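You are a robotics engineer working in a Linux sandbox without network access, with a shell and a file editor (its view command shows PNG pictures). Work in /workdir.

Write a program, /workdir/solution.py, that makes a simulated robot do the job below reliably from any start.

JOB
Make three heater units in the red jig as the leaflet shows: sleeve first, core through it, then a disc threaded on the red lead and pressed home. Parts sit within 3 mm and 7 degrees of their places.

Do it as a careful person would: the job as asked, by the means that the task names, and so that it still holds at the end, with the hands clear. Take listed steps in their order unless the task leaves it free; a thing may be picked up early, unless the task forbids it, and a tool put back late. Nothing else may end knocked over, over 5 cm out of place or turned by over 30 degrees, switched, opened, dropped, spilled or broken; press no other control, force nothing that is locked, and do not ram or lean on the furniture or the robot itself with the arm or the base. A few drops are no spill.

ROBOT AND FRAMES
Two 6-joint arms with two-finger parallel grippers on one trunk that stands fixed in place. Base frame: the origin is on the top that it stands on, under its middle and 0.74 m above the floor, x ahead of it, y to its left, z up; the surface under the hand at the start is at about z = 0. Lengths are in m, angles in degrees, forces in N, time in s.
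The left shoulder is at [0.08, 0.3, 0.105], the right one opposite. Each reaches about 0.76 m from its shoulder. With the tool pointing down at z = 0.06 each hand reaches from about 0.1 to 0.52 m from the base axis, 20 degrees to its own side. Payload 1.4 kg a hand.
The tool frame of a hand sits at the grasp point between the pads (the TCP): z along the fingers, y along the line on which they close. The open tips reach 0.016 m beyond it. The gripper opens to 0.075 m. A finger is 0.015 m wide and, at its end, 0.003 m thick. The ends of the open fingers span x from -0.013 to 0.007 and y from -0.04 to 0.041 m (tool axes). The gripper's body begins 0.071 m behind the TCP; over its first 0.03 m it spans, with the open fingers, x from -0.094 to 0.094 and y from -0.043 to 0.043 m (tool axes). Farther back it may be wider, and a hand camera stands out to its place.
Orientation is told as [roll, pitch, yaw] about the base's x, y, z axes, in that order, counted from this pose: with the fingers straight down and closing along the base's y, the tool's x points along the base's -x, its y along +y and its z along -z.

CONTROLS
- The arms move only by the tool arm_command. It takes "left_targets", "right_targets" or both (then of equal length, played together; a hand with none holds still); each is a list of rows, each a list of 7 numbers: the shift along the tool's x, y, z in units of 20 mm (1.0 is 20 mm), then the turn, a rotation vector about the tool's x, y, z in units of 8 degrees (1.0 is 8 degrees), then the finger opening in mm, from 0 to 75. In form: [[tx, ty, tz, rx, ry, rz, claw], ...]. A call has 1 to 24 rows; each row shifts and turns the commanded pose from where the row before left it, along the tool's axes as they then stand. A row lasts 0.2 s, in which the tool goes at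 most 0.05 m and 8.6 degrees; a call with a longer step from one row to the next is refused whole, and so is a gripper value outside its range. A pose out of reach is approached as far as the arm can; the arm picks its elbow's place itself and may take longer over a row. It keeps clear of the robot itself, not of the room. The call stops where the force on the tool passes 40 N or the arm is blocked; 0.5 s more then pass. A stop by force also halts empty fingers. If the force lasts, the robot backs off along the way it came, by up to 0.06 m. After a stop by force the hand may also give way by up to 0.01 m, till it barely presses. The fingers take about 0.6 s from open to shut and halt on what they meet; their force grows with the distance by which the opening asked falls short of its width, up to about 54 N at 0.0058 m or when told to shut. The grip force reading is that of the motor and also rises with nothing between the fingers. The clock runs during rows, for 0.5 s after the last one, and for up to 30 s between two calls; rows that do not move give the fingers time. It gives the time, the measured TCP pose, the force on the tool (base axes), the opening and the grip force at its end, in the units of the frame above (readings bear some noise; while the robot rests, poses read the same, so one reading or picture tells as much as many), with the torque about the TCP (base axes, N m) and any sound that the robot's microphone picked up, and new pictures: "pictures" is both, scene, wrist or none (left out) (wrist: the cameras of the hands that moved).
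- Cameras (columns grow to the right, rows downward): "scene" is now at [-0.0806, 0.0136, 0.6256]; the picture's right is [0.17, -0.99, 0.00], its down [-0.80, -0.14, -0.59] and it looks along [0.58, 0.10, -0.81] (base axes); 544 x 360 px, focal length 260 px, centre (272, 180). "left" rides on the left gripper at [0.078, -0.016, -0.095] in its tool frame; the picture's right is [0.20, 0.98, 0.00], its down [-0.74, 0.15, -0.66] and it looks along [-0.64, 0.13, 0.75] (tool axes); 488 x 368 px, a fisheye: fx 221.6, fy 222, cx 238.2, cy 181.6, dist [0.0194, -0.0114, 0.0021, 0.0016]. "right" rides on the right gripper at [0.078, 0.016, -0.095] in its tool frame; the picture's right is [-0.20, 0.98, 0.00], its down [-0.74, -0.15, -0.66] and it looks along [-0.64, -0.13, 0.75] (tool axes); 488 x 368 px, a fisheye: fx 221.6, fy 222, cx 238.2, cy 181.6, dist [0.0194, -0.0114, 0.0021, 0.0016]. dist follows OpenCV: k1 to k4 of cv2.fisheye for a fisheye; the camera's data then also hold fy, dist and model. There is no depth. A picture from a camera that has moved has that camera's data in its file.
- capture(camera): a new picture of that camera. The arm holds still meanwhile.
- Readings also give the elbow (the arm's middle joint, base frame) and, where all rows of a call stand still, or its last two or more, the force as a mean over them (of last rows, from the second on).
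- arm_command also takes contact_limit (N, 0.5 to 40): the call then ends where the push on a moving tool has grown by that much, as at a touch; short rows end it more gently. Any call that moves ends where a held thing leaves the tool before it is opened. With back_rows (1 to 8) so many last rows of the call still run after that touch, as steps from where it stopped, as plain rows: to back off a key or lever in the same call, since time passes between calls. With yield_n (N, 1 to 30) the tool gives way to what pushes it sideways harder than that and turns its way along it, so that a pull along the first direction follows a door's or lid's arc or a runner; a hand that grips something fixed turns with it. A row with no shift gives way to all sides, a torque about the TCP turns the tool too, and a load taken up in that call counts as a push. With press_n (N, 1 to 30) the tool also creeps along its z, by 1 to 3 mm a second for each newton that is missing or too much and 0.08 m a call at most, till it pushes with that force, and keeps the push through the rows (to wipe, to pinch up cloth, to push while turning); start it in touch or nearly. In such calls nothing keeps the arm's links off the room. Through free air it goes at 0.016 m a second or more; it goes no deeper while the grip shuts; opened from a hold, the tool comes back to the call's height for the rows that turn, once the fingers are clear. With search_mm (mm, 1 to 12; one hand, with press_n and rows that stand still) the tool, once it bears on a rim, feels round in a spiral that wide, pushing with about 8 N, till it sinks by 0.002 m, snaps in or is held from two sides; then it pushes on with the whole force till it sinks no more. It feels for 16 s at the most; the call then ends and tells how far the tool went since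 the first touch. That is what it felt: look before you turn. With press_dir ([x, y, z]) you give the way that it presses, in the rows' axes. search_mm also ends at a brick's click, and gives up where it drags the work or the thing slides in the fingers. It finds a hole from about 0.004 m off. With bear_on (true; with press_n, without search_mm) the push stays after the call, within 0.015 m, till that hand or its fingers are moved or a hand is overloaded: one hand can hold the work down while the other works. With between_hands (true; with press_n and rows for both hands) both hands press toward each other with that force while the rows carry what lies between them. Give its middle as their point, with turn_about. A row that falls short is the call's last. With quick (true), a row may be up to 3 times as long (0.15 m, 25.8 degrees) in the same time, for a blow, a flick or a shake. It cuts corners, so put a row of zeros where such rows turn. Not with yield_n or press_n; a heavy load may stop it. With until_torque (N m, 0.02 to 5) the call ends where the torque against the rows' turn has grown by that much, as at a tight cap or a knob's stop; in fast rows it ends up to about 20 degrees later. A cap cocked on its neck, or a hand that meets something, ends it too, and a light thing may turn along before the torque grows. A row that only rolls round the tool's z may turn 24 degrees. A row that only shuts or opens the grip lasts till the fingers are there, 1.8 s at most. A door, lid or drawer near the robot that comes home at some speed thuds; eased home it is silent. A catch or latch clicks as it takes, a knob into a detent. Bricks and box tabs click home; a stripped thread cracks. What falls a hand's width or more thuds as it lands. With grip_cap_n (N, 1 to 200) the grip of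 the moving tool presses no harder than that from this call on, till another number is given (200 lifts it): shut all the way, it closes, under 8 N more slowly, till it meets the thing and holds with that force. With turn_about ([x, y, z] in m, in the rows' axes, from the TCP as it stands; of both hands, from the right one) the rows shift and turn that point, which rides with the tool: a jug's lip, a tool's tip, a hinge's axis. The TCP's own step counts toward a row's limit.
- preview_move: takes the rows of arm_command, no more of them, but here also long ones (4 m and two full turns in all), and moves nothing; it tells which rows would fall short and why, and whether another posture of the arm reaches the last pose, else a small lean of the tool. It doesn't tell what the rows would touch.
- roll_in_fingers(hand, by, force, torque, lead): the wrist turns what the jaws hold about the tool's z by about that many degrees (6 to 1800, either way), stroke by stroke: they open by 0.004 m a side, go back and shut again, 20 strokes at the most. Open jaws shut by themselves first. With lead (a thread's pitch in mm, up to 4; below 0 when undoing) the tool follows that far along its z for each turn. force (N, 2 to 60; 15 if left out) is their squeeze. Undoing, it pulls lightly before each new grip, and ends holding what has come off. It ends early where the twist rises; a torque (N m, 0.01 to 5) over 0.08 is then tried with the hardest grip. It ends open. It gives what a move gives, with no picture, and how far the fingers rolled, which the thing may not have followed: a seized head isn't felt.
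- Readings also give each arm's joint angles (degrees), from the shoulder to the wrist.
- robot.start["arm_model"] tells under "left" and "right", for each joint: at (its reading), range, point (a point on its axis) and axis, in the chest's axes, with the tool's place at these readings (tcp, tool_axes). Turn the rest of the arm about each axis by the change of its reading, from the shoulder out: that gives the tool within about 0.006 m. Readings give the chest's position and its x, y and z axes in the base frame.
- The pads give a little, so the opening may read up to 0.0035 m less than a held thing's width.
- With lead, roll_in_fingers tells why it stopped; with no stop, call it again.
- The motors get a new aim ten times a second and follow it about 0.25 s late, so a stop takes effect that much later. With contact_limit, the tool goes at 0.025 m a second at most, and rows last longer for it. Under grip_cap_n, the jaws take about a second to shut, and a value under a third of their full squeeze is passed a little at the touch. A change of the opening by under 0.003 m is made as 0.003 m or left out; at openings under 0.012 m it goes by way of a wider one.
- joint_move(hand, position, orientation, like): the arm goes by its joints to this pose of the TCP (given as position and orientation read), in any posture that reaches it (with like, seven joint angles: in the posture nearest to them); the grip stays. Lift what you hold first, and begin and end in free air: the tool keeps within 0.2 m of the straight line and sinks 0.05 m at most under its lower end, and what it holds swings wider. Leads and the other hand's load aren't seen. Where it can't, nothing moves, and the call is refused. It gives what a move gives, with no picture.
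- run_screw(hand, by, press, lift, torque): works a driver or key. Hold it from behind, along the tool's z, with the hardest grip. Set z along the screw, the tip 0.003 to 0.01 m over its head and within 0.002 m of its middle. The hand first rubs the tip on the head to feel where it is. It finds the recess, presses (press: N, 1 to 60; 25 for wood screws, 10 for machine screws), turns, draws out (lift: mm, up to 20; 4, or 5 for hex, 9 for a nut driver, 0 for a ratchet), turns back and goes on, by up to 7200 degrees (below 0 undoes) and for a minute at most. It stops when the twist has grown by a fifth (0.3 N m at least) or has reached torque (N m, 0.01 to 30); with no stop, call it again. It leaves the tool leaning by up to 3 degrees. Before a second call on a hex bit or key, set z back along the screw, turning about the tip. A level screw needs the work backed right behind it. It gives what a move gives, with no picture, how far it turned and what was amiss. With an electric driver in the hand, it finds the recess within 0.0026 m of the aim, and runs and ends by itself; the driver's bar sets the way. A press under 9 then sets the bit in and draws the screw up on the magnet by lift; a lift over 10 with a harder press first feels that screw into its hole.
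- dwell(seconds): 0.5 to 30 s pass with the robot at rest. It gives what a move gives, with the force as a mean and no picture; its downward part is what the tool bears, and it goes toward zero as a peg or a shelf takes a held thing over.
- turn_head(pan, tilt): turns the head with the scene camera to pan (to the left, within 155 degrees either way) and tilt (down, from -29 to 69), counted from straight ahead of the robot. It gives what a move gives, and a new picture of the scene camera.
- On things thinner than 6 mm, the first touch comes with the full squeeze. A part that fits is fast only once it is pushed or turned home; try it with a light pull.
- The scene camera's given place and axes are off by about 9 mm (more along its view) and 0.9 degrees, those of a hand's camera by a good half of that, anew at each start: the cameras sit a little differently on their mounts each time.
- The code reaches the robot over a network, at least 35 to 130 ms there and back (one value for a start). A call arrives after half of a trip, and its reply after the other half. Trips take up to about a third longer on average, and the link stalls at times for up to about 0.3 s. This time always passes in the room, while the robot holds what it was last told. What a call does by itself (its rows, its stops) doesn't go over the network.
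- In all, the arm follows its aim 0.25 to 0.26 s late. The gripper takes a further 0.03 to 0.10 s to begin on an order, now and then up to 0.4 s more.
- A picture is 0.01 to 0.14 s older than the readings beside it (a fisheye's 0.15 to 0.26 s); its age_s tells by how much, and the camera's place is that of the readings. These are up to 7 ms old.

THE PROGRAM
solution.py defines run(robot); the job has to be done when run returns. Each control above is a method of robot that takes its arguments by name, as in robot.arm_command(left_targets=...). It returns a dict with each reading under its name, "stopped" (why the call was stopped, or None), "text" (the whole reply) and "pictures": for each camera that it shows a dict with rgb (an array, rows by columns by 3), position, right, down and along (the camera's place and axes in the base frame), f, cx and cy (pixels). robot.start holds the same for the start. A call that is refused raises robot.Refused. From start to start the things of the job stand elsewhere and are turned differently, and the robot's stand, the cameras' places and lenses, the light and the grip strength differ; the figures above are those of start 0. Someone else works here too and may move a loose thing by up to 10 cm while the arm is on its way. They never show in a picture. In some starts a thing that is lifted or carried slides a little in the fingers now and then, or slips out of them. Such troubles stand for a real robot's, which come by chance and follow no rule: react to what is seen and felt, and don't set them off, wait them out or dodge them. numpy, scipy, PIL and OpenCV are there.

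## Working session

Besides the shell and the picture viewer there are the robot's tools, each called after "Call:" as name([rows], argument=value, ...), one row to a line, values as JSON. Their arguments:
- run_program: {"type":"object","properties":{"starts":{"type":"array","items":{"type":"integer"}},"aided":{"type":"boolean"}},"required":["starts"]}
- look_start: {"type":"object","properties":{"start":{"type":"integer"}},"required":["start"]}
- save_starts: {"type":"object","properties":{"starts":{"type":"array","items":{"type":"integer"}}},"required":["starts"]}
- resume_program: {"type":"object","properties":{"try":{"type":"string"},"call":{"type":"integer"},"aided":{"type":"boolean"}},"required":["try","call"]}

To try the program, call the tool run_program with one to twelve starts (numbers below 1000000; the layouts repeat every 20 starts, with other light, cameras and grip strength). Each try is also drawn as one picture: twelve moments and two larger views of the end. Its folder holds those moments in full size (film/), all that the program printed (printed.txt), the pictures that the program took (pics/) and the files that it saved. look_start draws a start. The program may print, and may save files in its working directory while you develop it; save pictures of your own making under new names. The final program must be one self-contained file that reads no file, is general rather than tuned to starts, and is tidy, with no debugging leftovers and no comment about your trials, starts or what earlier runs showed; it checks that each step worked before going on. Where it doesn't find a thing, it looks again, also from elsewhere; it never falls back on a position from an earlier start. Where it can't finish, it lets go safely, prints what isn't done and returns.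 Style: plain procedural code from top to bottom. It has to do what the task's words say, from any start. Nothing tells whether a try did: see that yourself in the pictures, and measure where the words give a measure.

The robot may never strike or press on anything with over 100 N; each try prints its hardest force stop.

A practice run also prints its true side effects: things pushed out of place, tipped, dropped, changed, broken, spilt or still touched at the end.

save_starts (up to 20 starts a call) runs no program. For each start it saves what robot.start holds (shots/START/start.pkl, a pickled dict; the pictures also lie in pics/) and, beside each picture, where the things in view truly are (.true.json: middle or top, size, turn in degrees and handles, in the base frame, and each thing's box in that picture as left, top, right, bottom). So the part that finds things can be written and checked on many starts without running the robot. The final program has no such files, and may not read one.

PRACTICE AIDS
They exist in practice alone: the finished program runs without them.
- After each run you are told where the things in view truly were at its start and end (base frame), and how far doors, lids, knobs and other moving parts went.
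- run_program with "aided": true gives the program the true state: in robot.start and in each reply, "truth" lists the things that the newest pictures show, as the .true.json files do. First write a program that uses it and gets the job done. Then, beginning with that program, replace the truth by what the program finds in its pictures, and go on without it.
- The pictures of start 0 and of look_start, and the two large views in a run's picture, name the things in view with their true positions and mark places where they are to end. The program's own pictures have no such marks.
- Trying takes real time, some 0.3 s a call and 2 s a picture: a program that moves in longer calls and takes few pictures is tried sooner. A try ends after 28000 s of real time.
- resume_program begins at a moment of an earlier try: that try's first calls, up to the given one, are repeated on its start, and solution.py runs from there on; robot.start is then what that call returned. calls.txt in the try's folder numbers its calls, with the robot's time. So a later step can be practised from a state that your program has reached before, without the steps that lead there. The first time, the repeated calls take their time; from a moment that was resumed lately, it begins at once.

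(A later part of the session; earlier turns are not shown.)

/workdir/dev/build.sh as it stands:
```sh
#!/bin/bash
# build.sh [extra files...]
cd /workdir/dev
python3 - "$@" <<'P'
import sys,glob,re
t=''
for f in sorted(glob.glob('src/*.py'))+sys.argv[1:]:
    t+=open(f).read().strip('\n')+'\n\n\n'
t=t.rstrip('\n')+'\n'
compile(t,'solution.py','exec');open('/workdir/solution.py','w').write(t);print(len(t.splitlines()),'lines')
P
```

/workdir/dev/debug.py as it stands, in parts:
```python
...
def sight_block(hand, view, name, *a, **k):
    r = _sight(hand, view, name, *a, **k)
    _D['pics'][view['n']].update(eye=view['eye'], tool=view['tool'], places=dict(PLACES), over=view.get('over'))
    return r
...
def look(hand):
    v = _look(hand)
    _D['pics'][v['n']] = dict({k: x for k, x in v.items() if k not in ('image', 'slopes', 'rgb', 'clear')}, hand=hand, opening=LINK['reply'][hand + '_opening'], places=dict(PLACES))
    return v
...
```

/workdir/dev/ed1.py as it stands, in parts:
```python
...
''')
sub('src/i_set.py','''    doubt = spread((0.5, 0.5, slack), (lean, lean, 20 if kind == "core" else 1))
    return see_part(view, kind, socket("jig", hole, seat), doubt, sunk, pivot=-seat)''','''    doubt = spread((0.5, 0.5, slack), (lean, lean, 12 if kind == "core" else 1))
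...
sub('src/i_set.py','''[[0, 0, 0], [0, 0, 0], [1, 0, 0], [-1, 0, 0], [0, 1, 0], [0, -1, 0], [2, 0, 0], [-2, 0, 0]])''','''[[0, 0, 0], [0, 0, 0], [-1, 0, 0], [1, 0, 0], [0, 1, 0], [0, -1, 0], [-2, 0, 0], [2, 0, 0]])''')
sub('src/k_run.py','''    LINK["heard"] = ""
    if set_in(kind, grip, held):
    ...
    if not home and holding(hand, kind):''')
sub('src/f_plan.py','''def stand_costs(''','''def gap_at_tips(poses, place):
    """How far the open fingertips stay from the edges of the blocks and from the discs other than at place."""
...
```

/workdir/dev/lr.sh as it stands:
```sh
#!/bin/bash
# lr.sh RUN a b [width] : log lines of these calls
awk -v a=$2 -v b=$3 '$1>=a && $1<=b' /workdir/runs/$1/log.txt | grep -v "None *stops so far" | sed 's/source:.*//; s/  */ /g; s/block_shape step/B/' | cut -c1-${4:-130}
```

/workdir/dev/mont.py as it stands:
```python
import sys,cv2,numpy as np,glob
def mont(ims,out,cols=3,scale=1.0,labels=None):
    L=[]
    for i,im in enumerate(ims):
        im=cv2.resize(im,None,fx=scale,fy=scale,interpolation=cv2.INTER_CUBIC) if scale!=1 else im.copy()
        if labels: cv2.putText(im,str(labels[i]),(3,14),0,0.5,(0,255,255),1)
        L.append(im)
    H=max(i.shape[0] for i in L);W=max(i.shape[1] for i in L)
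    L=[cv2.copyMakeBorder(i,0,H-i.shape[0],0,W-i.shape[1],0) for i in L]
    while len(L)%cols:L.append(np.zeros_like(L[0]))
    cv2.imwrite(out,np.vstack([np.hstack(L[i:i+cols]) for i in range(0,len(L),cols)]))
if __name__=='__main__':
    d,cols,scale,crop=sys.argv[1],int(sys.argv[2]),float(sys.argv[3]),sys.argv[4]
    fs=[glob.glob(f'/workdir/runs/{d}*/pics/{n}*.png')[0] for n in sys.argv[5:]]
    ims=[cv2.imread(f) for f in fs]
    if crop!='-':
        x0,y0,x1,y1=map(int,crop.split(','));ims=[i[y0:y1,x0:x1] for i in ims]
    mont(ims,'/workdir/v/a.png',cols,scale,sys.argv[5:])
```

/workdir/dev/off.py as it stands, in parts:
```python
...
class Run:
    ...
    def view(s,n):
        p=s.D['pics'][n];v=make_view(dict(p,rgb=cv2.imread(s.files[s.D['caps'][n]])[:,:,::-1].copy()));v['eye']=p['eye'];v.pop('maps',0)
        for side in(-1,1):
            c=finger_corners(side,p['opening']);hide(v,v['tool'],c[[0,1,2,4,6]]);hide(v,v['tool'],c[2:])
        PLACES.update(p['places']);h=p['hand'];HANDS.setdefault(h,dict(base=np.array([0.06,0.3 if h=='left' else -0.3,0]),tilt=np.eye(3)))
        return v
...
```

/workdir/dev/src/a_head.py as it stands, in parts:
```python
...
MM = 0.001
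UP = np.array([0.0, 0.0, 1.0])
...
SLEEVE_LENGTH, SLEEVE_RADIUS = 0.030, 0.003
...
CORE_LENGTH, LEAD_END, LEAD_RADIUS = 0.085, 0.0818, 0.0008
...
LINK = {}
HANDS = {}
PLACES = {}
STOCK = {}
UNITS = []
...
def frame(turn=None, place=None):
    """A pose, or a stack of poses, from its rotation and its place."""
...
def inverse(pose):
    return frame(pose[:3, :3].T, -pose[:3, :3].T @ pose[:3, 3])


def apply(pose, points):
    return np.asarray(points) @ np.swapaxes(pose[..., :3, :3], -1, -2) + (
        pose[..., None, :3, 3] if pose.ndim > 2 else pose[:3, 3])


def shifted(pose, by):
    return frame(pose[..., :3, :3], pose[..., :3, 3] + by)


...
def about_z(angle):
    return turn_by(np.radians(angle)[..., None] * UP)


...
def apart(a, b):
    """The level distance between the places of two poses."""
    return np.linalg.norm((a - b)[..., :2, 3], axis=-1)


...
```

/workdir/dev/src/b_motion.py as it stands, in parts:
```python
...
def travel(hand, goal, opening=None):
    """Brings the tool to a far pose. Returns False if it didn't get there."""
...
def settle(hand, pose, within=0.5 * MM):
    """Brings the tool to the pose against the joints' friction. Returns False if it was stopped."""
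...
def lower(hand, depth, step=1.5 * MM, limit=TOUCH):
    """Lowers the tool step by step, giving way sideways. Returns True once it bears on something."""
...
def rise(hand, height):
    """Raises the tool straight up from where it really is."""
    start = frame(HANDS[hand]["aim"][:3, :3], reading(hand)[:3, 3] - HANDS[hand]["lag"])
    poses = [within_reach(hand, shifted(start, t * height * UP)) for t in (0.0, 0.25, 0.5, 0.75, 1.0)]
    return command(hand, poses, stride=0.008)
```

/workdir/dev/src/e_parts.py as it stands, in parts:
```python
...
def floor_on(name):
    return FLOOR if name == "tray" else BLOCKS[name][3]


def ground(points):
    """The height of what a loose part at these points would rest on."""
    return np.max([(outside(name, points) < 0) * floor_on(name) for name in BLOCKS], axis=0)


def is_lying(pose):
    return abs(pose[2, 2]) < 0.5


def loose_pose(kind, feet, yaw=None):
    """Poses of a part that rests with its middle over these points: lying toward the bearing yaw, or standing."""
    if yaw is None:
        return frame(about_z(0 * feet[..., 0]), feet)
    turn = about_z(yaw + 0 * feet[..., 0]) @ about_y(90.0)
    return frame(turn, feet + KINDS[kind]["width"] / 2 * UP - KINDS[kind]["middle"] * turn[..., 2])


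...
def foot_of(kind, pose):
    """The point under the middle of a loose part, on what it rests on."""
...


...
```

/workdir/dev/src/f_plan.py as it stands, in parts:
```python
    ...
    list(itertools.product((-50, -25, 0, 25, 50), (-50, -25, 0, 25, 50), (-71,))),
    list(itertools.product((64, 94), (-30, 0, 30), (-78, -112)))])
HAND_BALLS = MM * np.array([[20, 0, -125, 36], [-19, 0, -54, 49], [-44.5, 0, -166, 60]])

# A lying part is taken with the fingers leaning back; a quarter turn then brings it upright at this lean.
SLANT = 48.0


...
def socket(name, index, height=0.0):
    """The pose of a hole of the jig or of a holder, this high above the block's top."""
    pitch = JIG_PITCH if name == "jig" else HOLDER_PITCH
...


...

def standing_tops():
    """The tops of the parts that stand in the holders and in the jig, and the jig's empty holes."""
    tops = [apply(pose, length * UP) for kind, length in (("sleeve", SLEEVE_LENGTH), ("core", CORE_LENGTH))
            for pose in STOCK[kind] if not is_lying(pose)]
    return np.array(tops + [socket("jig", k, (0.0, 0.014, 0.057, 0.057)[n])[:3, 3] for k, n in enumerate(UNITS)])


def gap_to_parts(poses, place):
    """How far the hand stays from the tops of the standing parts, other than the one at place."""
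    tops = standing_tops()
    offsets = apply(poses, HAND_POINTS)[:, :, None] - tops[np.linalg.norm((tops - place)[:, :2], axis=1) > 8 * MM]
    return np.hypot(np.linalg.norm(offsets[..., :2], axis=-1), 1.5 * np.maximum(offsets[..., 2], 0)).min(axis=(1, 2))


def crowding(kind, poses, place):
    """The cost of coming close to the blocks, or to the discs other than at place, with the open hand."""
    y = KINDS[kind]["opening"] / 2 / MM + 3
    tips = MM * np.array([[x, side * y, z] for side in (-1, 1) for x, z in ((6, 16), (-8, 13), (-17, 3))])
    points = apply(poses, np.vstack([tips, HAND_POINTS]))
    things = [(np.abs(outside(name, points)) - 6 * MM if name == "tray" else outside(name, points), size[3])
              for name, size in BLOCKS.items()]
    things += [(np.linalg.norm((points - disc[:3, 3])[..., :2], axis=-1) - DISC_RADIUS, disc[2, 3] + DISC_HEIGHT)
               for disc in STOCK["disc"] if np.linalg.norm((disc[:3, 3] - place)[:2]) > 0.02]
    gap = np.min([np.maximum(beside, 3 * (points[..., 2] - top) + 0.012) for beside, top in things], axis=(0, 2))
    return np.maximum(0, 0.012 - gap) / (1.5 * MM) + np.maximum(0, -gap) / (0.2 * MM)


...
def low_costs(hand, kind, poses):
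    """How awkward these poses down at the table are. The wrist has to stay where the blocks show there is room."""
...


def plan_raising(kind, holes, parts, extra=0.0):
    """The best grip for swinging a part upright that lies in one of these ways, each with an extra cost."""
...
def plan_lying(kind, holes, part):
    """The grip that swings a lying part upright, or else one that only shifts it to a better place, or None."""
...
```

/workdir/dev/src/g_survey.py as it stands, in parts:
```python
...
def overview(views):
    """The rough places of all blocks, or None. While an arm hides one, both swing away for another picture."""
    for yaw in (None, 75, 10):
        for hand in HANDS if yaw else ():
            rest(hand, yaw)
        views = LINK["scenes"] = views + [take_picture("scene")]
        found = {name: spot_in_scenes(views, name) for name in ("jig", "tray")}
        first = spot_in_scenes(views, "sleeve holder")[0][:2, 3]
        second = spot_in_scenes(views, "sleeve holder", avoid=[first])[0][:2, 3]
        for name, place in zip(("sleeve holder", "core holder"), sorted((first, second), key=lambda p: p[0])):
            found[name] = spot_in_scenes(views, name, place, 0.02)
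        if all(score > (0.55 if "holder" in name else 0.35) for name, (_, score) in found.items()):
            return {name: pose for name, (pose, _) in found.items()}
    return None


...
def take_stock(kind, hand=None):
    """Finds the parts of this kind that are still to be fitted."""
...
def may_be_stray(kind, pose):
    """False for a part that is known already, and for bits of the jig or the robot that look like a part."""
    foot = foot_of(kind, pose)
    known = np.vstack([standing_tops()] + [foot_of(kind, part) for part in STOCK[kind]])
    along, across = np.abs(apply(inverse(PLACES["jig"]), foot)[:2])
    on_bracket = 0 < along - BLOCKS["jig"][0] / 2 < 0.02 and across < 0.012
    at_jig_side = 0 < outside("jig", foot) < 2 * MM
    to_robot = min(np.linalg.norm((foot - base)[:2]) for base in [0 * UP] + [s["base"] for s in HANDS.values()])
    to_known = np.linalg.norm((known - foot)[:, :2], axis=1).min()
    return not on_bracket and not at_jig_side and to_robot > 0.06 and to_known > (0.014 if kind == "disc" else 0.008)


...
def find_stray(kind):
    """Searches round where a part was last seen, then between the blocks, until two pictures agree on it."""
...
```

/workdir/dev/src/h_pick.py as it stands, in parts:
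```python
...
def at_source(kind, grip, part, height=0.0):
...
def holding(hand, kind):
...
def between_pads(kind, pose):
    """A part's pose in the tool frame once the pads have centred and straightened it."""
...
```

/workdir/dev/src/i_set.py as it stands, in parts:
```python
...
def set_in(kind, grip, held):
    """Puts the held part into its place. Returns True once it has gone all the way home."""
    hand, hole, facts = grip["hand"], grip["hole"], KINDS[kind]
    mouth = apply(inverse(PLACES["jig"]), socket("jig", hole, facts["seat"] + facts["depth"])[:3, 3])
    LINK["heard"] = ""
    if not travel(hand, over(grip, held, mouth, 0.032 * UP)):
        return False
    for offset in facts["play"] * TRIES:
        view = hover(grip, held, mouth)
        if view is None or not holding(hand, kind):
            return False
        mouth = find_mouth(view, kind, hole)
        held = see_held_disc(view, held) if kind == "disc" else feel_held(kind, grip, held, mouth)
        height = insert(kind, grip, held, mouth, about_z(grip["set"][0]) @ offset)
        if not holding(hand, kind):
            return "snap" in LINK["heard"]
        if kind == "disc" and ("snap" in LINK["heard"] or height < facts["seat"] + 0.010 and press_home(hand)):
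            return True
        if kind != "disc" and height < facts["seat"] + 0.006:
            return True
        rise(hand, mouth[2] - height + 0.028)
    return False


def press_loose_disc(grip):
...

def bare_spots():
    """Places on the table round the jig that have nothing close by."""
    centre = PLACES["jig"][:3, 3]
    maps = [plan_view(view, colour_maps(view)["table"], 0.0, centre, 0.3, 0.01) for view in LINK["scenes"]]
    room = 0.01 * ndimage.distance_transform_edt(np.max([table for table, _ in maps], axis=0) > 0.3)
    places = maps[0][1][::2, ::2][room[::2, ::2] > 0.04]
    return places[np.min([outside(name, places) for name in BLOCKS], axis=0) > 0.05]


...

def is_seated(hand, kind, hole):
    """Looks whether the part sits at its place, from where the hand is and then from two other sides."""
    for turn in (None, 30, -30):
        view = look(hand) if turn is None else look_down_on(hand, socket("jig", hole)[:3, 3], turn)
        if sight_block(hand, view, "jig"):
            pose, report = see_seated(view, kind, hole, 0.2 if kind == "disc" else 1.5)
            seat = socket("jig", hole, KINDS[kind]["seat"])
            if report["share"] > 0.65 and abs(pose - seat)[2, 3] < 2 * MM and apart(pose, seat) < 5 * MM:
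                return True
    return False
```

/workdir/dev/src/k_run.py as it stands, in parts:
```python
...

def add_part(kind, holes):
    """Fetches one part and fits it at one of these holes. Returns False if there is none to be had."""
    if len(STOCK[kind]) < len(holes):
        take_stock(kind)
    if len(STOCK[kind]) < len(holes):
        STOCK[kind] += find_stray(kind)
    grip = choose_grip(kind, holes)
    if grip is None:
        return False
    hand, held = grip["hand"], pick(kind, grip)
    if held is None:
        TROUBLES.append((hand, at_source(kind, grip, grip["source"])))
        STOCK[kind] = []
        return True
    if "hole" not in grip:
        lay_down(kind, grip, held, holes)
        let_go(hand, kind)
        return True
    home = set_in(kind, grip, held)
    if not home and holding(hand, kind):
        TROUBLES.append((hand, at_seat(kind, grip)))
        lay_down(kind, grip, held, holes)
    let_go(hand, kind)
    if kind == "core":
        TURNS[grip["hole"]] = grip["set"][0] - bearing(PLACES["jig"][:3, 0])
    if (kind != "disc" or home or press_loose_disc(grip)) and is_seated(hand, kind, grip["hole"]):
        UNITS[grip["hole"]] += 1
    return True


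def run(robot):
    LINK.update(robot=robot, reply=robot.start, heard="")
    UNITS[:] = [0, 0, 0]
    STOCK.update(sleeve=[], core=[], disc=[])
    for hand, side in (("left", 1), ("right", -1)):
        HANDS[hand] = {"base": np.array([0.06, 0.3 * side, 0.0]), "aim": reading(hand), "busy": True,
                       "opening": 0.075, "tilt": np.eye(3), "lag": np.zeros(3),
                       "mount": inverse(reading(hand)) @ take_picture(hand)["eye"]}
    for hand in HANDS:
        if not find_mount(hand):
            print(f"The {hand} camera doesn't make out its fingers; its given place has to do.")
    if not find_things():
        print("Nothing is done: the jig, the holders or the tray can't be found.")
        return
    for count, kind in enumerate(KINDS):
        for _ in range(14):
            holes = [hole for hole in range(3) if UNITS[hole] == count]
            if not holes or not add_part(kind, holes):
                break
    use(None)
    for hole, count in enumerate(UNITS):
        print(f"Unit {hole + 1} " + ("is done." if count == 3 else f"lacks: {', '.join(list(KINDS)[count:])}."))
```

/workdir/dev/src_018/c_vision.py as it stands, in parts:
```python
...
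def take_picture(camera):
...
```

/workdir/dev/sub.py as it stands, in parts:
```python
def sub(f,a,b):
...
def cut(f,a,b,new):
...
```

```bash
cd /workdir/dev; ./lr.sh 020_start2 559 625 150 | grep -v "^ *[0-9]* *[0-9.]* \. " | head -50
```

```text
559 754.8 REFIND pic559 core 3 [-0.5 1. 0. ] yaw 120.0 score 0.89
562 756.6 REFIND pic562 core 1.5 [-1. 0.5 0. ] yaw 121.5 score 0.90
566 761.9 < pick <33.3 0.0 45.4|y180.0 z-47.5,0.0>
566 761.9 > set_in core {cost:12.77 hand:right 
569 770.4 fit pic569 B [ -6.03 -10.71 9.07] [-0.2 0.25 -1.39] sh 0.91 seen 0.98 sw 0.33 sc 119
569 770.4 fit pic569 B [ 0.55 -4.72 4.3 ] [-0.19 0.21 5.1 ] sh 0.91 seen 0.98 sw 0.32 sc 119
571 772.3 fit pic571 B [-0.77 -0.89 0.35] [0.04 0.02 0.07] sh 0.90 seen 1.00 sw 0.31 sc 121
571 772.3 fit pic571 B [ 2.25 -6.51 4.77] [ 0.05 -0.03 8.11] sh 0.90 seen 1.00 sw 0.32 sc 116
571 772.3 fit pic571 sleeve step [-0.65 -0.03 -0.14] [ 0.05 -0.62 0. ] sh 0.94 seen 1.00 sw 0.48 sc 25
581 781.4 fit pic581 B [ 1.24 1.39 -0.24] [-0.12 0.1 -0.12] sh 0.91 seen 1.00 sw 0.35 sc 124
581 781.4 fit pic581 end_shape step [0. 1.31 2.87] [-0.03 0. -0. ] sh 0.45 seen 1.00 sw 0.13 sc 3
582 783.5 HOLD core d [0. 0. 0.] [0. 0. 0.] mouth [-54.96 -0.8 13.86] true [334. 22.] z31 tilt 1
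585 785.1 fit pic585 B [-0.53 -0.69 0.12] [-0.06 0.02 0.16] sh 0.90 seen 1.00 sw 0.40 sc 122
588 787.0 fit pic588 B [-0.33 -0.65 0.21] [ 0.06 -0.11 -0.01] sh 0.91 seen 1.00 sw 0.42 sc 124
591 789.0 fit pic591 B [0.02 0.27 0.16] [ 0.01 0.06 -0.06] sh 0.92 seen 1.00 sw 0.40 sc 126
607 802.0 fit pic607 B [ 0.1 -0.59 -1.67] [-0.26 0.06 0.11] sh 0.89 seen 1.00 sw 0.28 sc 119
607 802.0 INSERT core offset [0. 0. 0.] above seat 26.4 set [0.5372 48] miss [11.1 3.03] F [-0.3 -0.4 8.7] true [341. 37.] z31 tilt 6
609 804.9 fit pic609 B [1.26 2.2 1.84] [ 0.41 -0.05 -0.25] sh 0.91 seen 0.99 sw 0.32 sc 122
609 804.9 fit pic609 B [ 0.49 -7.71 5.33] [ 0.42 -0.08 7.94] sh 0.91 seen 0.99 sw 0.34 sc 118
609 804.9 fit pic609 sleeve step [-0.61 -0.04 -0.13] [ 0. -0.56 0. ] sh 0.94 seen 1.00 sw 0.45 sc 25
621 815.9 fit pic621 B [-0.6 -0.79 -1.03] [-0.28 0.02 0.15] sh 0.91 seen 1.00 sw 0.37 sc 124
621 815.9 fit pic621 end_shape step [-0. -0.96 -1.42] [-0.04 0. 0. ] sh 0.55 seen 1.00 sw 0.13 sc 7
622 818.0 HOLD core d [-2.54 -0.61 -0.24] [-0. -0. -0.] mouth [-54.96 -0.74 13.87] true [336. 21.] z31 tilt 11
```

```bash
cd /workdir/dev; python3 show.py 020_start2 3 1.3 0 562r 571 581 591 607 621
```

```text
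(no output)
```

View /workdir/v/a.png

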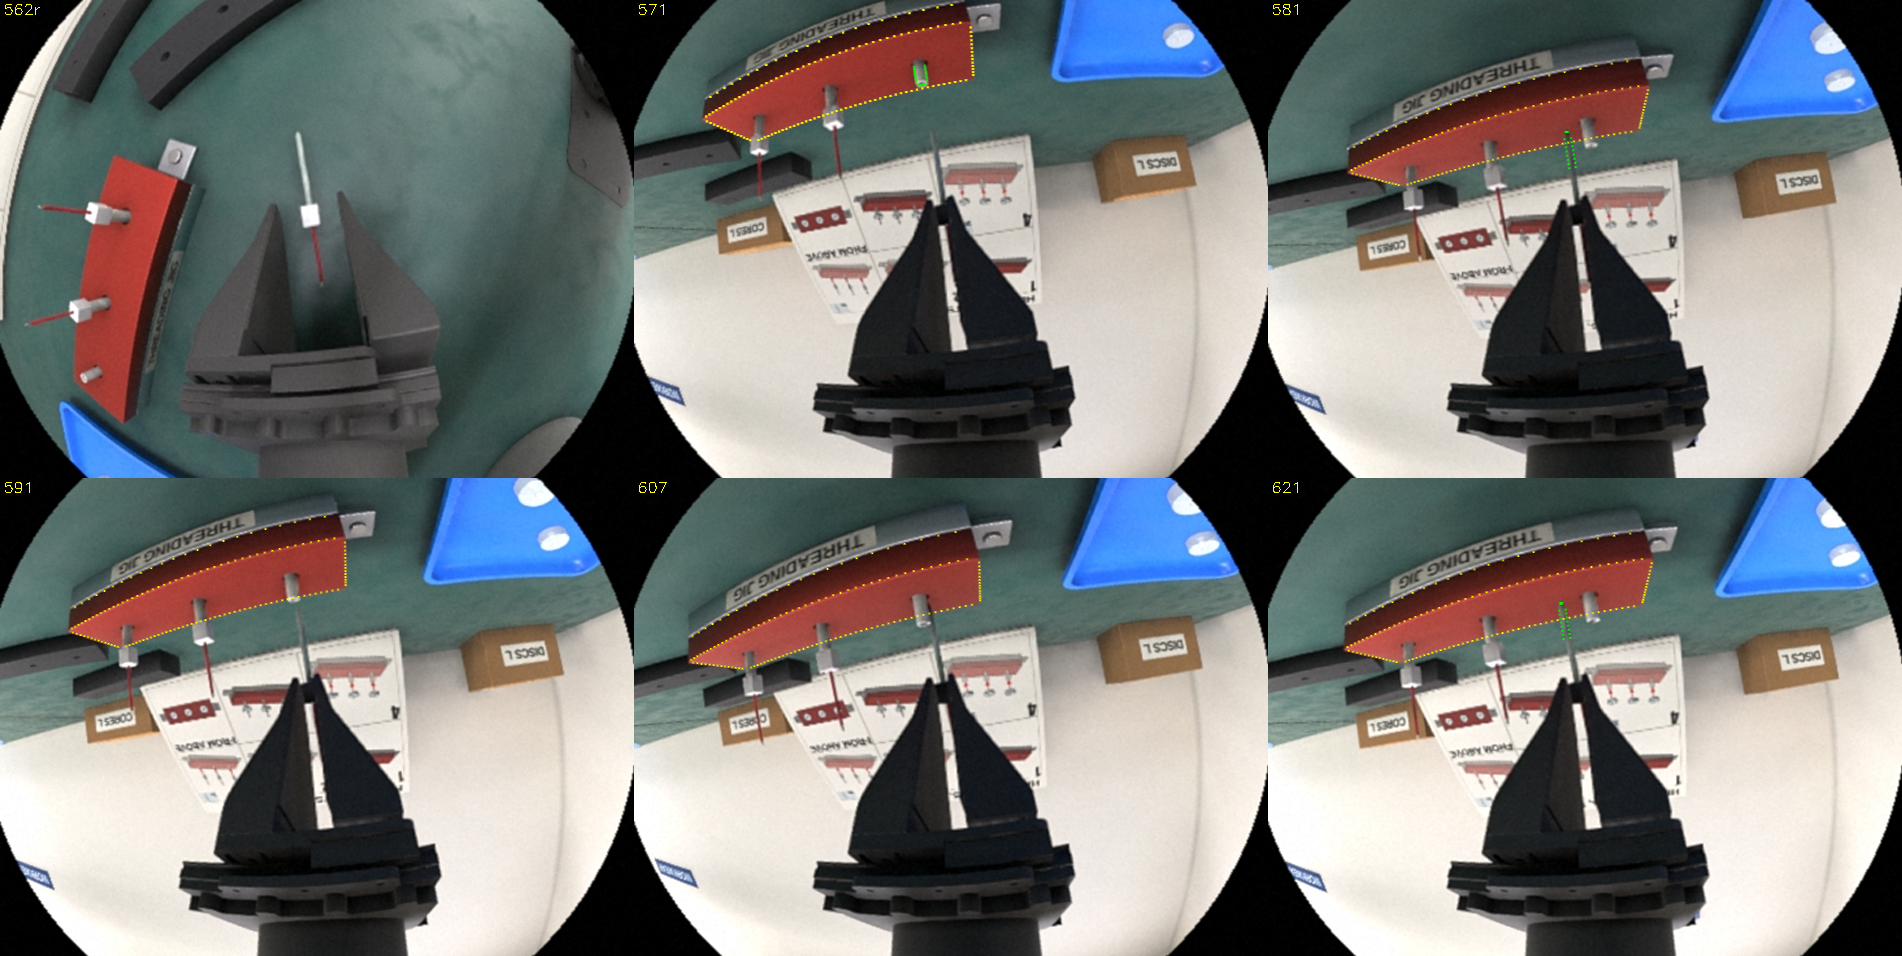

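```bash
cd /workdir/dev; cp -r src src_020; cat sub.py; cat t_lying.py | head -50; python3 - <<'P'
from sub import *
f='src/f_plan.py'
sub(f,'''    list(itertools.product((64, 94), (-30, 0, 30), (-78, -112)))])''','''    list(itertools.product((64, 94), (-30, 0, 30), (-78, -112))),
    list(itertools.product((-98,), (-30, 0, 30), (-55,)))])''')
sub(f,'''# A lying part is taken with the fingers leaning back; a quarter turn then brings it upright at this lean.
''','''# A lying part is taken with the fingers leaning back; a quarter turn then brings it upright at this lean.
# The hand has room for that only if the part lies on top of a block.
''')
cut(f,'def standing_tops','def gap_to_parts','''def standing_tops():
    """The tops of the parts that stand in the holders and in the jig."""
    tops = [apply(pose, length * UP) for kind, length in (("sleeve", SLEEVE_LENGTH), ("core", CORE_LENGTH))
            for pose in STOCK[kind] if not is_lying(pose)]
    tops += [socket("jig", k, 0.014 if count == 1 else 0.057)[:3, 3] for k, count in enumerate(UNITS) if count]
    return np.reshape(tops, (-1, 3))


''')
sub(f,'''    return np.hypot(np.linalg.norm(offsets[..., :2], axis=-1), 1.5 * np.maximum(offsets[..., 2], 0)).min(axis=(1, 2))''',
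'''    gaps = np.hypot(np.linalg.norm(offsets[..., :2], axis=-1), 1.5 * np.maximum(offsets[..., 2], 0))
    return gaps.min(axis=(1, 2), initial=1.0)''')
sub(f,'''The cost of coming close to the blocks, or to the discs other than at place, with the open hand.''','''The cost of coming close to the table, the blocks or the discs other than at place, with the open hand.''')
sub(f,'''    return np.maximum(0, 0.012 - gap) / (1.5 * MM) + np.maximum(0, -gap) / (0.2 * MM)''',
'''    under_table = points[..., 2].min(axis=1) < -4 * MM
    return np.maximum(0, 0.012 - gap) / (1.5 * MM) + np.maximum(0, -gap) / (0.2 * MM) + 100.0 * under_table''')
f='src/g_survey.py'
sub(f,'''    known = np.vstack([standing_tops()] + [foot_of(kind, part) for part in STOCK[kind]])''',
'''    known = np.vstack([standing_tops()] + [foot_of(kind, part) for part in STOCK[kind]]
                      + [socket("jig", hole)[:3, 3] for hole in range(3)])''')
sub(f,'views = LINK["scenes"] = views + [take_picture("scene")]','views = views + [take_picture("scene")]')
f='src/i_set.py'
cut(f,'def bare_spots','def is_seated','''def place_to_lay(kind, grip, held, holes):
    """A block's name, a spot on its top and the tool's pose there. A lying part is to be easy to swing up again."""
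    hand, source = grip["hand"], grip["source"]
    names, along, turns = zip(*itertools.product(("sleeve holder", "core holder", "jig"),
                                                 np.arange(-0.065, 0.066, 0.013), np.arange(0.0, 360.0, 15.0)))
    spots = np.array([np.r_[apply(PLACES[name], [x, 0, 0])[:2], floor_on(name)] for name, x in zip(names, along)])
    poses = frame(about_z(np.array(turns)), spots) @ shifted(at_source(kind, grip, source), -foot_of(kind, source))
    to_holes = np.min([apart(frame(None, spots), socket("jig", hole)) for hole in range(3)], axis=0)
    costs = low_costs(hand, kind, poses) + 100.0 * (to_holes < 0.02)
    way = plan_raising(kind, holes, poses @ held, costs)["way"] if is_lying(source) else np.argmin(costs)
    return names[way], np.array([along[way], 0.0, 0.0]), shifted(poses[way], -spots[way])


def lay_down(kind, grip, held, holes):
    """Puts the held part down gently on top of a block."""
    hand = grip["hand"]
    name, spot, pose = place_to_lay(kind, grip, held, holes)
    travel(hand, shifted(pose, apply(PLACES[name], spot) + 0.05 * UP))
    for height in (0.025, 0.008):
        sight_block(hand, look(hand), name)
        settle(hand, shifted(pose, apply(PLACES[name], spot) + height * UP), within=2 * MM)
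    LINK["last seen"] = apply(PLACES[name], spot)
    if holding(hand, kind):
        lower(hand, 0.03, 2 * MM)


''')
sub(f,'''        rise(hand, mouth[2] - height + 0.028)
    return False''','''        rise(hand, mouth[2] - height + 0.028)
        if kind == "disc" and height < facts["seat"] + 0.010:
            break
    return False''')
f='src/k_run.py'
sub(f,'''def add_part(kind, holes):
    """Fetches one part and fits it at one of these holes. Returns False if there is none to be had."""
    if len(STOCK[kind]) < len(holes):
        take_stock(kind)
    if len(STOCK[kind]) < len(holes):
        STOCK[kind] += find_stray(kind)''','''def add_part(kind, holes, strays_too):
    """Fetches one part and fits it at one of these holes. Returns False if there is none to be had."""
    if len(STOCK[kind]) < len(holes):
        take_stock(kind)
    if len(STOCK[kind]) < len(holes) and strays_too:
        STOCK[kind] += find_stray(kind)''')
sub(f,'''        for _ in range(14):
            holes = [hole for hole in range(3) if UNITS[hole] == count]
            if not holes or not add_part(kind, holes):''','''        for attempt in range(13):
            holes = [hole for hole in range(3) if UNITS[hole] == count]
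            if not holes or not add_part(kind, holes, strays_too=attempt < 9):''')
P
./build.sh
```

```text
def sub(f,a,b):
    f='/workdir/dev/'+f;s=open(f).read();assert s.count(a)==1,(f,a,s.count(a));open(f,'w').write(s.replace(a,b))
def cut(f,a,b,new):
    "replace from the start of a up to the start of b (None: end)"
    f='/workdir/dev/'+f;s=open(f).read();assert s.count(a)==1,(f,a,s.count(a));i=s.index(a);j=len(s) if b is None else s.index(b,i);open(f,'w').write(s[:i]+new+s[j:])
from t_over import *
import sys
def setup(r):
    R=Run(r);n=max(R.D['pics']);R.view(n)
    for h,s in(('left',1),('right',-1)): HANDS[h]=dict(base=np.array([0.06,0.3*s,0]),tilt=np.eye(3),mount=frame(None,[0.078,-0.016*s,-0.095]),busy=False)
    STOCK.update(sleeve=[],core=[],disc=[]);UNITS[:]=[1,1,1]
    LINK['scenes']=[scene(f) for f in sorted(glob.glob(R.d+'/pics/*scene.png'))[:2]]
rng=np.random.default_rng(0)
for r in sys.argv[1:]:
    setup(r);jig=PLACES['jig'][:3,3];s=r+' spots %d'%len(bare_spots())
    for kind in('sleeve','core'):
        UNITS[:]=[0,1,1] if kind=='sleeve' else [1,2,2]
        res=[];lay=[]
        for k in range(12):
            p=jig+rng.uniform(0,1)*(PLACES[kind+' holder'][:3,3]-jig)+rng.normal(0,0.03,3);p[2]=ground(p)
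            part=loose_pose(kind,p,rng.uniform(0,360));hole=[int(rng.integers(3))];UNITS[:]=[1+(kind=='core')]*3;UNITS[hole[0]]-=1
            g=plan_lying(kind,hole,part)
            res.append('-' if g is None else '%s%s%.0f'%('R' if 'hole' in g else 's',g['hand'][0],g['cost']))
            if g and 'hole' not in g and len(lay)<3:
                tool=at_source(kind,g,part);held=between_pads(kind,inverse(tool)@part)
                spots, turns = bare_spots(), np.arange(0.0, 360.0, 15.0)
                moves = frame(about_z(np.tile(turns, len(spots))), np.repeat(spots, len(turns), axis=0))
                poses = moves @ shifted(tool, -foot_of(kind, part))
                costs = low_costs(g['hand'], kind, poses) + apart(poses, PLACES["jig"]) / 0.2
                q=plan_raising(kind,hole,poses@held,costs)
                lay.append('%s%s y%d %.0f(%.0f)'%(q['hand'][0],np.round(moves[q['way'],:2,3]*100).astype(int),q['pick'][0],q['cost'],costs[q['way']]))
        s+='\n  '+kind+' '+' '.join(res)+' | '+' '.join(lay)
    print(s)
1552 lines
```

```bash
cd /workdir/dev; cat > t_lying.py <<'P'
from t_over import *
import sys,time
def setup(r):
    R=Run(r);n=max(R.D['pics']);R.view(n)
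    for h,s in(('left',1),('right',-1)): HANDS[h]=dict(base=np.array([0.06,0.3*s,0]),tilt=np.eye(3),mount=frame(None,[0.078,-0.016*s,-0.095]),busy=False)
    STOCK.update(sleeve=[],core=[],disc=[]);UNITS[:]=[1,1,1]
rng=np.random.default_rng(0)
if __name__=='__main__':
  for r in sys.argv[1:]:
    setup(r);jig=PLACES['jig'][:3,3];s=r[4:]
    for kind in('sleeve','core'):
        lay=[]
        for hole in range(3):
            p=jig+rng.uniform(0,1)*(PLACES[kind+' holder'][:3,3]-jig)+rng.normal(0,0.03,3);p[2]=ground(p)
            part=loose_pose(kind,p,rng.uniform(0,360));UNITS[:]=[1+(kind=='core')]*3;UNITS[hole]-=1
            g=plan_lying(kind,[hole],part)
            if g is None: lay.append('-');continue
            if 'hole' in g: lay.append('R%.0f'%g['cost']);continue
            tool=at_source(kind,g,part);held=between_pads(kind,inverse(tool)@part)
            t=time.time();name,spot,pose=place_to_lay(kind,g,held,[hole]);t=time.time()-t
            new=shifted(pose,np.r_[apply(PLACES[name],spot)[:2],floor_on(name)])@held
            q=plan_lying(kind,[hole],new)
            lay.append('%s%.0f>%s %s'%(g['hand'][0],g['cost'],name[0],'-' if q is None else ('R' if 'hole' in q else 's')+q['hand'][0]+'%.0f'%q['cost']))
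        s+=' | '+', '.join(lay)
    print(s,'%.1fs'%t)
P
python3 t_lying.py $(cd ../runs; ls -d 016_* 017_* ; ls -d 018_start2[0-9] | head -3)
```

```text
Traceback (most recent call last):
  File "/workdir/dev/t_lying.py", line 20, in <module>
    t=time.time();name,spot,pose=place_to_lay(kind,g,held,[hole]);t=time.time()-t
                                 ~~~~~~~~~~~~^^^^^^^^^^^^^^^^^^^^
  File "/workdir/dev/src/i_set.py", line 162, in place_to_lay
    to_holes = np.min([apart(frame(None, spots), socket("jig", hole)) for hole in range(3)], axis=0)
                             ~~~~~^^^^^^^^^^^^^
  File "/workdir/dev/src/a_head.py", line 75, in frame
    pose[..., :3, 3] = 0.0 if place is None else place
    ~~~~^^^^^^^^^^^^
ValueError: could not broadcast input array from shape (792,3) into shape (3,)
```

```bash
cd /workdir/dev; python3 - <<'P'
from sub import *
f='src/i_set.py'
sub(f,'''    poses = frame(about_z(np.array(turns)), spots) @ shifted(at_source(kind, grip, source), -foot_of(kind, source))
    to_holes = np.min([apart(frame(None, spots), socket("jig", hole)) for hole in range(3)], axis=0)
''','''    moves = frame(about_z(np.array(turns)), spots)
    poses = moves @ shifted(at_source(kind, grip, source), -foot_of(kind, source))
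    to_holes = np.min([apart(moves, socket("jig", hole)) for hole in range(3)], axis=0)
''')
P
python3 t_lying.py $(cd ../runs; ls -d 016_* 017_* ; ls -d 018_start2[0-9] | head -3)
```

```text
start15 | r21>c Rr10, l24>s Rr6, r20>c Rl4 | l30>s sr21, l34>s Rr12, l54>c Rl3 0.1s
start3 | r35>s Rr6, l27>c Rr5, l20>c Rr4 | l20>s sl21, l20>c Rr5, r98>c Rl3 0.1s
start4 | l20>s Rl3, l25>s Rl3, l21>s Rl3 | r28>s Rl3, R6, r21>s Rl3 0.1s
start5 | l21>s Rr13, l20>s Rr4, r22>s Rl3 | l21>s sl21, l21>s Rr10, l21>s Rr5 0.1s
start6 | l27>s Rr3, r22>s Rl4, R4 | r27>s Rl4, r21>s Rr3, l35>s Rr3 0.1s
start7 | l21>s Rl3, R4, l20>s Rl4 | r24>s Rl3, r23>s Rl4, r27>s Rl4 0.1s
start0 | r30>s Rr3, r24>s Rr2, r49>s Rr2 | r31>s Rr3, l58>s Rr3, r21>s Rr2 0.1s
start10 | r23>s Rl3, r20>s Rl4, l22>j Rl12 | r31>s Rl4, r22>s Rl4, r22>s Rl4 0.1s
start11 | l21>s Rr6, l20>s Rr4, l22>c Rr4 | l25>s Rl6, l22>s Rr4, r21>s Rl3 0.1s
start12 | l21>j Rl5, r69>s Rr2, R4 | r22>s Rl4, r21>s Rr3, r20>s Rr2 0.1s
start13 | l22>s Rr3, r22>s Rl3, l20>s Rl3 | r26>s Rr3, r27>s Rl3, r35>s Rl4 0.1s
start14 | R10, r34>s Rl2, r28>s Rl3 | l22>s Rl3, l25>s Rr4, r24>s Rl3 0.1s
start16 | l39>s Rr3, R20, R8 | r22>s Rl3, r26>s Rl3, r21>s Rl3 0.1s
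start17 | R5, r20>s Rl4, r20>s Rl4 | l27>j Rl14, r38>s Rl4, r20>s Rl4 0.1s
start18 | l26>s Rl2, r21>s Rl4, r20>s Rl3 | r25>s Rl4, r23>s Rl3, l32>s Rl3 0.1s
start19 | r20>s Rl4, R4, R7 | r29>s Rl4, l31>s Rl3, r25>s Rl3 0.1s
start8 | r20>s Rr6, r28>c Rl5, l26>s Rl3 | R14, l42>s Rl10, l29>s Rr4 0.1s
start9 | l23>s Rr4, r44>s Rl3, r23>s Rl3 | r26>s Rl2, l86>s Rr4, l30>s Rr3 0.1s
start20 | r24>s Rl4, r21>s Rr2, r20>s Rr2 | r21>s Rr3, r29>s Rr3, r22>s Rr3 0.1s
start21 | r20>s Rl3, l20>s Rr3, l20>s Rr3 | r27>s Rl3, r20>s Rl3, r21>s Rl4 0.1s
start22 | l29>j Rl8, r22>s Rr3, r20>s Rr2 | r26>s Rr3, r20>s Rr3, r31>s Rr2 0.1s
```

```bash
cd /workdir/dev; ./build.sh x_slip.py debug.py
```

```text
1698 lines
```

Call:
run_program(starts=[0,1,2,3,9,25], aided=true)

```text
start 0: the program ran to its end; ended at 2299 s after 2123 calls; force stops 0; side effects: none; picture: runs/021_start0/film.png
truly, at the start (base frame, m): large sleeve middle [0.334, -0.19, 0.019], turned -123.0 degrees; large core middle [0.476, -0.094, 0.047], turned -120.0 degrees; large sleeve middle [0.306, -0.234, 0.019], turned -123.0 degrees; large core middle [0.454, -0.141, 0.047], turned -111.0 degrees; large sleeve middle [0.278, -0.278, 0.019], turned -123.0 degrees; large core middle [0.435, -0.189, 0.047], turned -102.0 degrees; large disc middle [0.296, 0.24, 0.008], turned -66.0 degrees; large disc middle [0.356, 0.204, 0.008], turned -66.0 degrees; large disc middle [0.385, 0.27, 0.008], turned -66.0 degrees; shallow disc tray middle [0.348, 0.234, 0.008], turned -64.0 degrees; sleeve holder middle [0.306, -0.234, 0.008], turned -123.0 degrees; core holder middle [0.455, -0.142, 0.013], turned -113.0 degrees; small carton middle [0.697, 0.4, 0.05], turned -86.0 degrees; leaflet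 middle [0.64, -0.07, 0.133], turned -95.0 degrees; small carton middle [0.707, -0.42, 0.04], turned -93.0 degrees
truly, at the end (base frame, m): large sleeve middle [0.327, -0.02, 0.031], turned -106.0 degrees; large core middle [0.328, 0.036, 0.047], turned 180.0 degrees; large sleeve middle [0.318, -0.112, 0.02], turned -103.0 degrees; large core middle [0.318, -0.252, 0.021], turned 30.0 degrees; large sleeve middle [0.327, 0.035, 0.031], turned -90.0 degrees; large core middle [0.327, -0.018, 0.046], turned -151.0 degrees; large disc middle [0.329, 0.036, 0.061], turned -65.0 degrees; large disc middle [0.361, 0.095, 0.004], turned -49.0 degrees; large disc middle [0.327, -0.018, 0.061], turned -55.0 degrees; sleeve holder middle [0.306, -0.235, 0.008], turned -123.0 degrees; shallow disc tray middle [0.349, 0.233, 0.008], turned -64.0 degrees; core holder middle [0.454, -0.141, 0.013], turned -113.0 degrees; small carton middle [0.697, 0.4, 0.05], turned -86.0 degrees; small carton middle [0.707, -0.42, 0.04], turned -93.0 degrees
Unit 1 is done.
Unit 2 is done.
Unit 3 lacks: sleeve, core, disc.
calls 1938 time 2299.0 cpu 216

start 1: the program ran to its end; ended at 1583 s after 1408 calls; force stops 0; side effects: none; picture: runs/021_start1/film.png
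truly, at the start (base frame, m): large core middle [0.49, -0.063, 0.047], turned -87.0 degrees; large core middle [0.497, -0.114, 0.047], turned -78.0 degrees; large core middle [0.508, -0.165, 0.047], turned -69.0 degrees; large disc middle [0.28, 0.314, 0.008], turned -72.0 degrees; large disc middle [0.335, 0.271, 0.008], turned -72.0 degrees; large disc middle [0.371, 0.333, 0.008], turned -72.0 degrees; shallow disc tray middle [0.331, 0.301, 0.008], turned -70.0 degrees; core holder middle [0.498, -0.115, 0.013], turned -80.0 degrees; sleeve holder middle [0.2, -0.155, 0.008], turned -87.0 degrees; leaflet middle [0.662, 0.119, 0.133], turned -87.0 degrees; small carton middle [0.707, -0.32, 0.04], turned -93.0 degrees; small carton middle [0.697, 0.5, 0.05], turned -86.0 degrees
truly, at the end (base frame, m): large sleeve middle [0.327, 0.025, 0.031], turned -89.0 degrees; large core middle [0.328, 0.135, 0.047], turned -79.0 degrees; large sleeve middle [0.327, 0.135, 0.031], turned -79.0 degrees; large core middle [0.326, 0.08, 0.047], turned -91.0 degrees; large sleeve middle [0.327, 0.08, 0.031], turned -104.0 degrees; large core middle [0.328, 0.024, 0.046], turned 1.0 degrees; large disc middle [0.329, 0.024, 0.061], turned -89.0 degrees; large disc middle [0.329, 0.135, 0.061], turned -75.0 degrees; large disc middle [0.325, 0.081, 0.061], turned -71.0 degrees; shallow disc tray middle [0.331, 0.301, 0.008], turned -70.0 degrees; sleeve holder middle [0.201, -0.155, 0.008], turned -87.0 degrees; core holder middle [0.498, -0.115, 0.013], turned -80.0 degrees; small carton middle [0.697, 0.5, 0.05], turned -86.0 degrees; yellow tray middle [0.277, -0.835, 0.013], turned -90.0 degrees; small carton middle [0.707, -0.32, 0.04], turned -93.0 degrees
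Unit 1 is done.
Unit 2 is done.
Unit 3 is done.
calls 1262 time 1583.0 cpu 174

start 2: the program ran to its end; ended at 1035 s after 923 calls; force stops 0; side effects: none; picture: runs/021_start2/film.png
truly, at the start (base frame, m): large sleeve middle [0.368, -0.18, 0.019], turned -121.0 degrees; large core middle [0.48, -0.168, 0.047], turned -99.0 degrees; large sleeve middle [0.341, -0.225, 0.019], turned -121.0 degrees; large sleeve middle [0.315, -0.269, 0.019], turned -121.0 degrees; large core middle [0.477, -0.272, 0.047], turned -81.0 degrees; large disc middle [0.243, 0.231, 0.008], turned -86.0 degrees; large disc middle [0.287, 0.176, 0.008], turned -86.0 degrees; large disc middle [0.336, 0.228, 0.008], turned -86.0 degrees; sleeve holder middle [0.341, -0.225, 0.008], turned -121.0 degrees; core holder middle [0.478, -0.22, 0.013], turned -92.0 degrees; shallow disc tray middle [0.29, 0.207, 0.008], turned -84.0 degrees; small carton middle [0.697, 0.4, 0.05], turned -86.0 degrees; small carton middle [0.707, -0.42, 0.04], turned -93.0 degrees; leaflet middle [0.669, -0.062, 0.133], turned -87.0 degrees
truly, at the end (base frame, m): large sleeve middle [0.327, -0.02, 0.031], turned -90.0 degrees; large core middle [0.33, 0.035, 0.046], turned 0.0 degrees; large sleeve middle [0.347, -0.078, 0.034], turned -105.0 degrees; large core middle [0.327, -0.076, 0.046], turned -87.0 degrees; large sleeve middle [0.327, -0.075, 0.031], turned -42.0 degrees; large core middle [0.328, -0.021, 0.046], turned -91.0 degrees; large disc middle [0.328, -0.022, 0.061], turned -157.0 degrees; large disc middle [0.331, 0.036, 0.061], turned -57.0 degrees; sleeve holder middle [0.341, -0.225, 0.008], turned -121.0 degrees; shallow disc tray middle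 [0.29, 0.206, 0.008], turned -84.0 degrees; core holder middle [0.477, -0.221, 0.013], turned -92.0 degrees; small carton middle [0.697, 0.4, 0.05], turned -86.0 degrees; small carton middle [0.707, -0.42, 0.04], turned -93.0 degrees
Unit 1 is done.
Unit 2 is done.
Unit 3 is done.
calls 837 time 1035.2 cpu 89

start 3: the program ran to its end; ended at 1360 s after 1082 calls; force stops 0; side effects: none; picture: runs/021_start3/film.png
truly, at the start (base frame, m): large core middle [0.375, 0.111, 0.047], turned -122.0 degrees; large core middle [0.351, 0.065, 0.047], turned -113.0 degrees; large core middle [0.331, 0.017, 0.047], turned -104.0 degrees; large disc middle [0.236, 0.41, 0.008], turned -117.0 degrees; large disc middle [0.244, 0.34, 0.008], turned -117.0 degrees; large disc middle [0.314, 0.359, 0.008], turned -117.0 degrees; shallow disc tray middle [0.263, 0.365, 0.008], turned -115.0 degrees; leaflet middle [0.531, 0.153, 0.133], turned -89.0 degrees; small carton middle [0.557, -0.22, 0.04], turned -93.0 degrees; core holder middle [0.352, 0.064, 0.013], turned -115.0 degrees; small carton middle [0.547, 0.6, 0.05], turned -86.0 degrees; sleeve holder middle [0.098, -0.108, 0.008], turned -86.0 degrees
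truly, at the end (base frame, m): large sleeve middle [0.177, 0.125, 0.031], turned 46.0 degrees; large core middle [0.178, 0.124, 0.047], turned -90.0 degrees; large sleeve middle [0.177, 0.235, 0.031], turned 99.0 degrees; large core middle [0.071, 0.184, 0.005], turned 22.0 degrees; large sleeve middle [0.177, 0.18, 0.031], turned 5.0 degrees; large core middle [0.177, 0.237, 0.046], turned -81.0 degrees; large disc middle [0.177, 0.237, 0.061], turned -152.0 degrees; large disc middle [0.178, 0.124, 0.061], turned -107.0 degrees; large disc middle [0.255, 0.188, 0.004], turned -134.0 degrees; shallow disc tray middle [0.263, 0.365, 0.008], turned -115.0 degrees; small carton middle [0.557, -0.22, 0.04], turned -93.0 degrees; yellow tray middle [0.127, -0.735, 0.013], turned -90.0 degrees; sleeve holder middle [0.098, -0.108, 0.008], turned -86.0 degrees; small carton middle [0.547, 0.6, 0.05], turned -86.0 degrees
Unit 1 is done.
Unit 2 lacks: core, disc.
Unit 3 is done.
calls 940 time 1360.2 cpu 137

start 9: the program ran to its end; ended at 1177 s after 956 calls; force stops 0; side effects: none; picture: runs/021_start9/film.png
truly, at the start (base frame, m): large core middle [0.419, 0.019, 0.047], turned -101.0 degrees; large core middle [0.413, -0.032, 0.047], turned -92.0 degrees; large core middle [0.411, -0.084, 0.047], turned -83.0 degrees; large disc middle [0.2, 0.373, 0.008], turned -73.0 degrees; large disc middle [0.255, 0.329, 0.008], turned -73.0 degrees; large disc middle [0.292, 0.39, 0.008], turned -73.0 degrees; shallow disc tray middle [0.252, 0.359, 0.008], turned -71.0 degrees; leaflet middle [0.651, 0.209, 0.133], turned -89.0 degrees; core holder middle [0.414, -0.033, 0.013], turned -94.0 degrees; small carton middle [0.707, -0.22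, 0.04], turned -93.0 degrees; sleeve holder middle [0.21, -0.051, 0.008], turned -120.0 degrees; small carton middle [0.697, 0.6, 0.05], turned -86.0 degrees
truly, at the end (base frame, m): large sleeve middle [0.327, 0.235, 0.031], turned -90.0 degrees; large core middle [0.328, 0.126, 0.047], turned -91.0 degrees; large sleeve middle [0.327, 0.18, 0.031], turned -90.0 degrees; large core middle [0.328, 0.234, 0.047], turned -90.0 degrees; large sleeve middle [0.327, 0.125, 0.031], turned 89.0 degrees; large core middle [0.328, 0.181, 0.047], turned -91.0 degrees; large disc middle [0.329, 0.181, 0.061], turned -69.0 degrees; large disc middle [0.329, 0.126, 0.061], turned -103.0 degrees; large disc middle [0.328, 0.233, 0.061], turned -102.0 degrees; shallow disc tray middle [0.252, 0.36, 0.008], turned -71.0 degrees; yellow tray middle [0.277, -0.735, 0.013], turned -90.0 degrees; sleeve holder middle [0.21, -0.051, 0.008], turned -120.0 degrees; core holder middle [0.415, -0.033, 0.013], turned -94.0 degrees
Unit 1 is done.
Unit 2 is done.
Unit 3 is done.
calls 856 time 1177.1 cpu 129

start 25: the program ran to its end; ended at 1561 s after 1308 calls; force stops 0; side effects: none; picture: runs/021_start25/film.png
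truly, at the start (base frame, m): large core middle [0.365, 0.132, 0.047], turned -107.0 degrees; large core middle [0.354, 0.081, 0.047], turned -98.0 degrees; large core middle [0.347, 0.029, 0.047], turned -89.0 degrees; leaflet middle [0.52, 0.219, 0.133], turned -89.0 degrees; small carton middle [0.557, -0.17, 0.04], turned -93.0 degrees; core holder middle [0.355, 0.08, 0.013], turned -100.0 degrees; shallow disc tray middle [0.102, 0.504, 0.008], turned -91.0 degrees; small carton middle [0.547, 0.65, 0.05], turned -86.0 degrees; sleeve holder middle [0.103, 0.012, 0.008], turned -102.0 degrees
truly, at the end (base frame, m): large sleeve middle [0.177, 0.175, 0.031], turned -97.0 degrees; large core middle [0.178, 0.286, 0.046], turned -46.0 degrees; large sleeve middle [0.177, 0.285, 0.031], turned -138.0 degrees; large core middle [0.183, 0.239, 0.036], turned -6.0 degrees; large sleeve middle [0.177, 0.23, 0.031], turned 166.0 degrees; large core middle [0.176, 0.176, 0.046], turned -97.0 degrees; large disc middle [0.179, 0.287, 0.061], turned -172.0 degrees; large disc middle [0.176, 0.177, 0.061], turned -175.0 degrees; shallow disc tray middle [0.102, 0.504, 0.008], turned -91.0 degrees; yellow tray middle [0.127, -0.685, 0.013], turned -90.0 degrees; small carton middle [0.557, -0.17, 0.04], turned -93.0 degrees; small carton middle [0.547, 0.65, 0.05], turned -86.0 degrees; packet middle [0.177, -0.835, 0.015], turned -76.0 degrees
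Unit 1 is done.
Unit 2 lacks: core, disc.
Unit 3 is done.
calls 1185 time 1560.6 cpu 139
```

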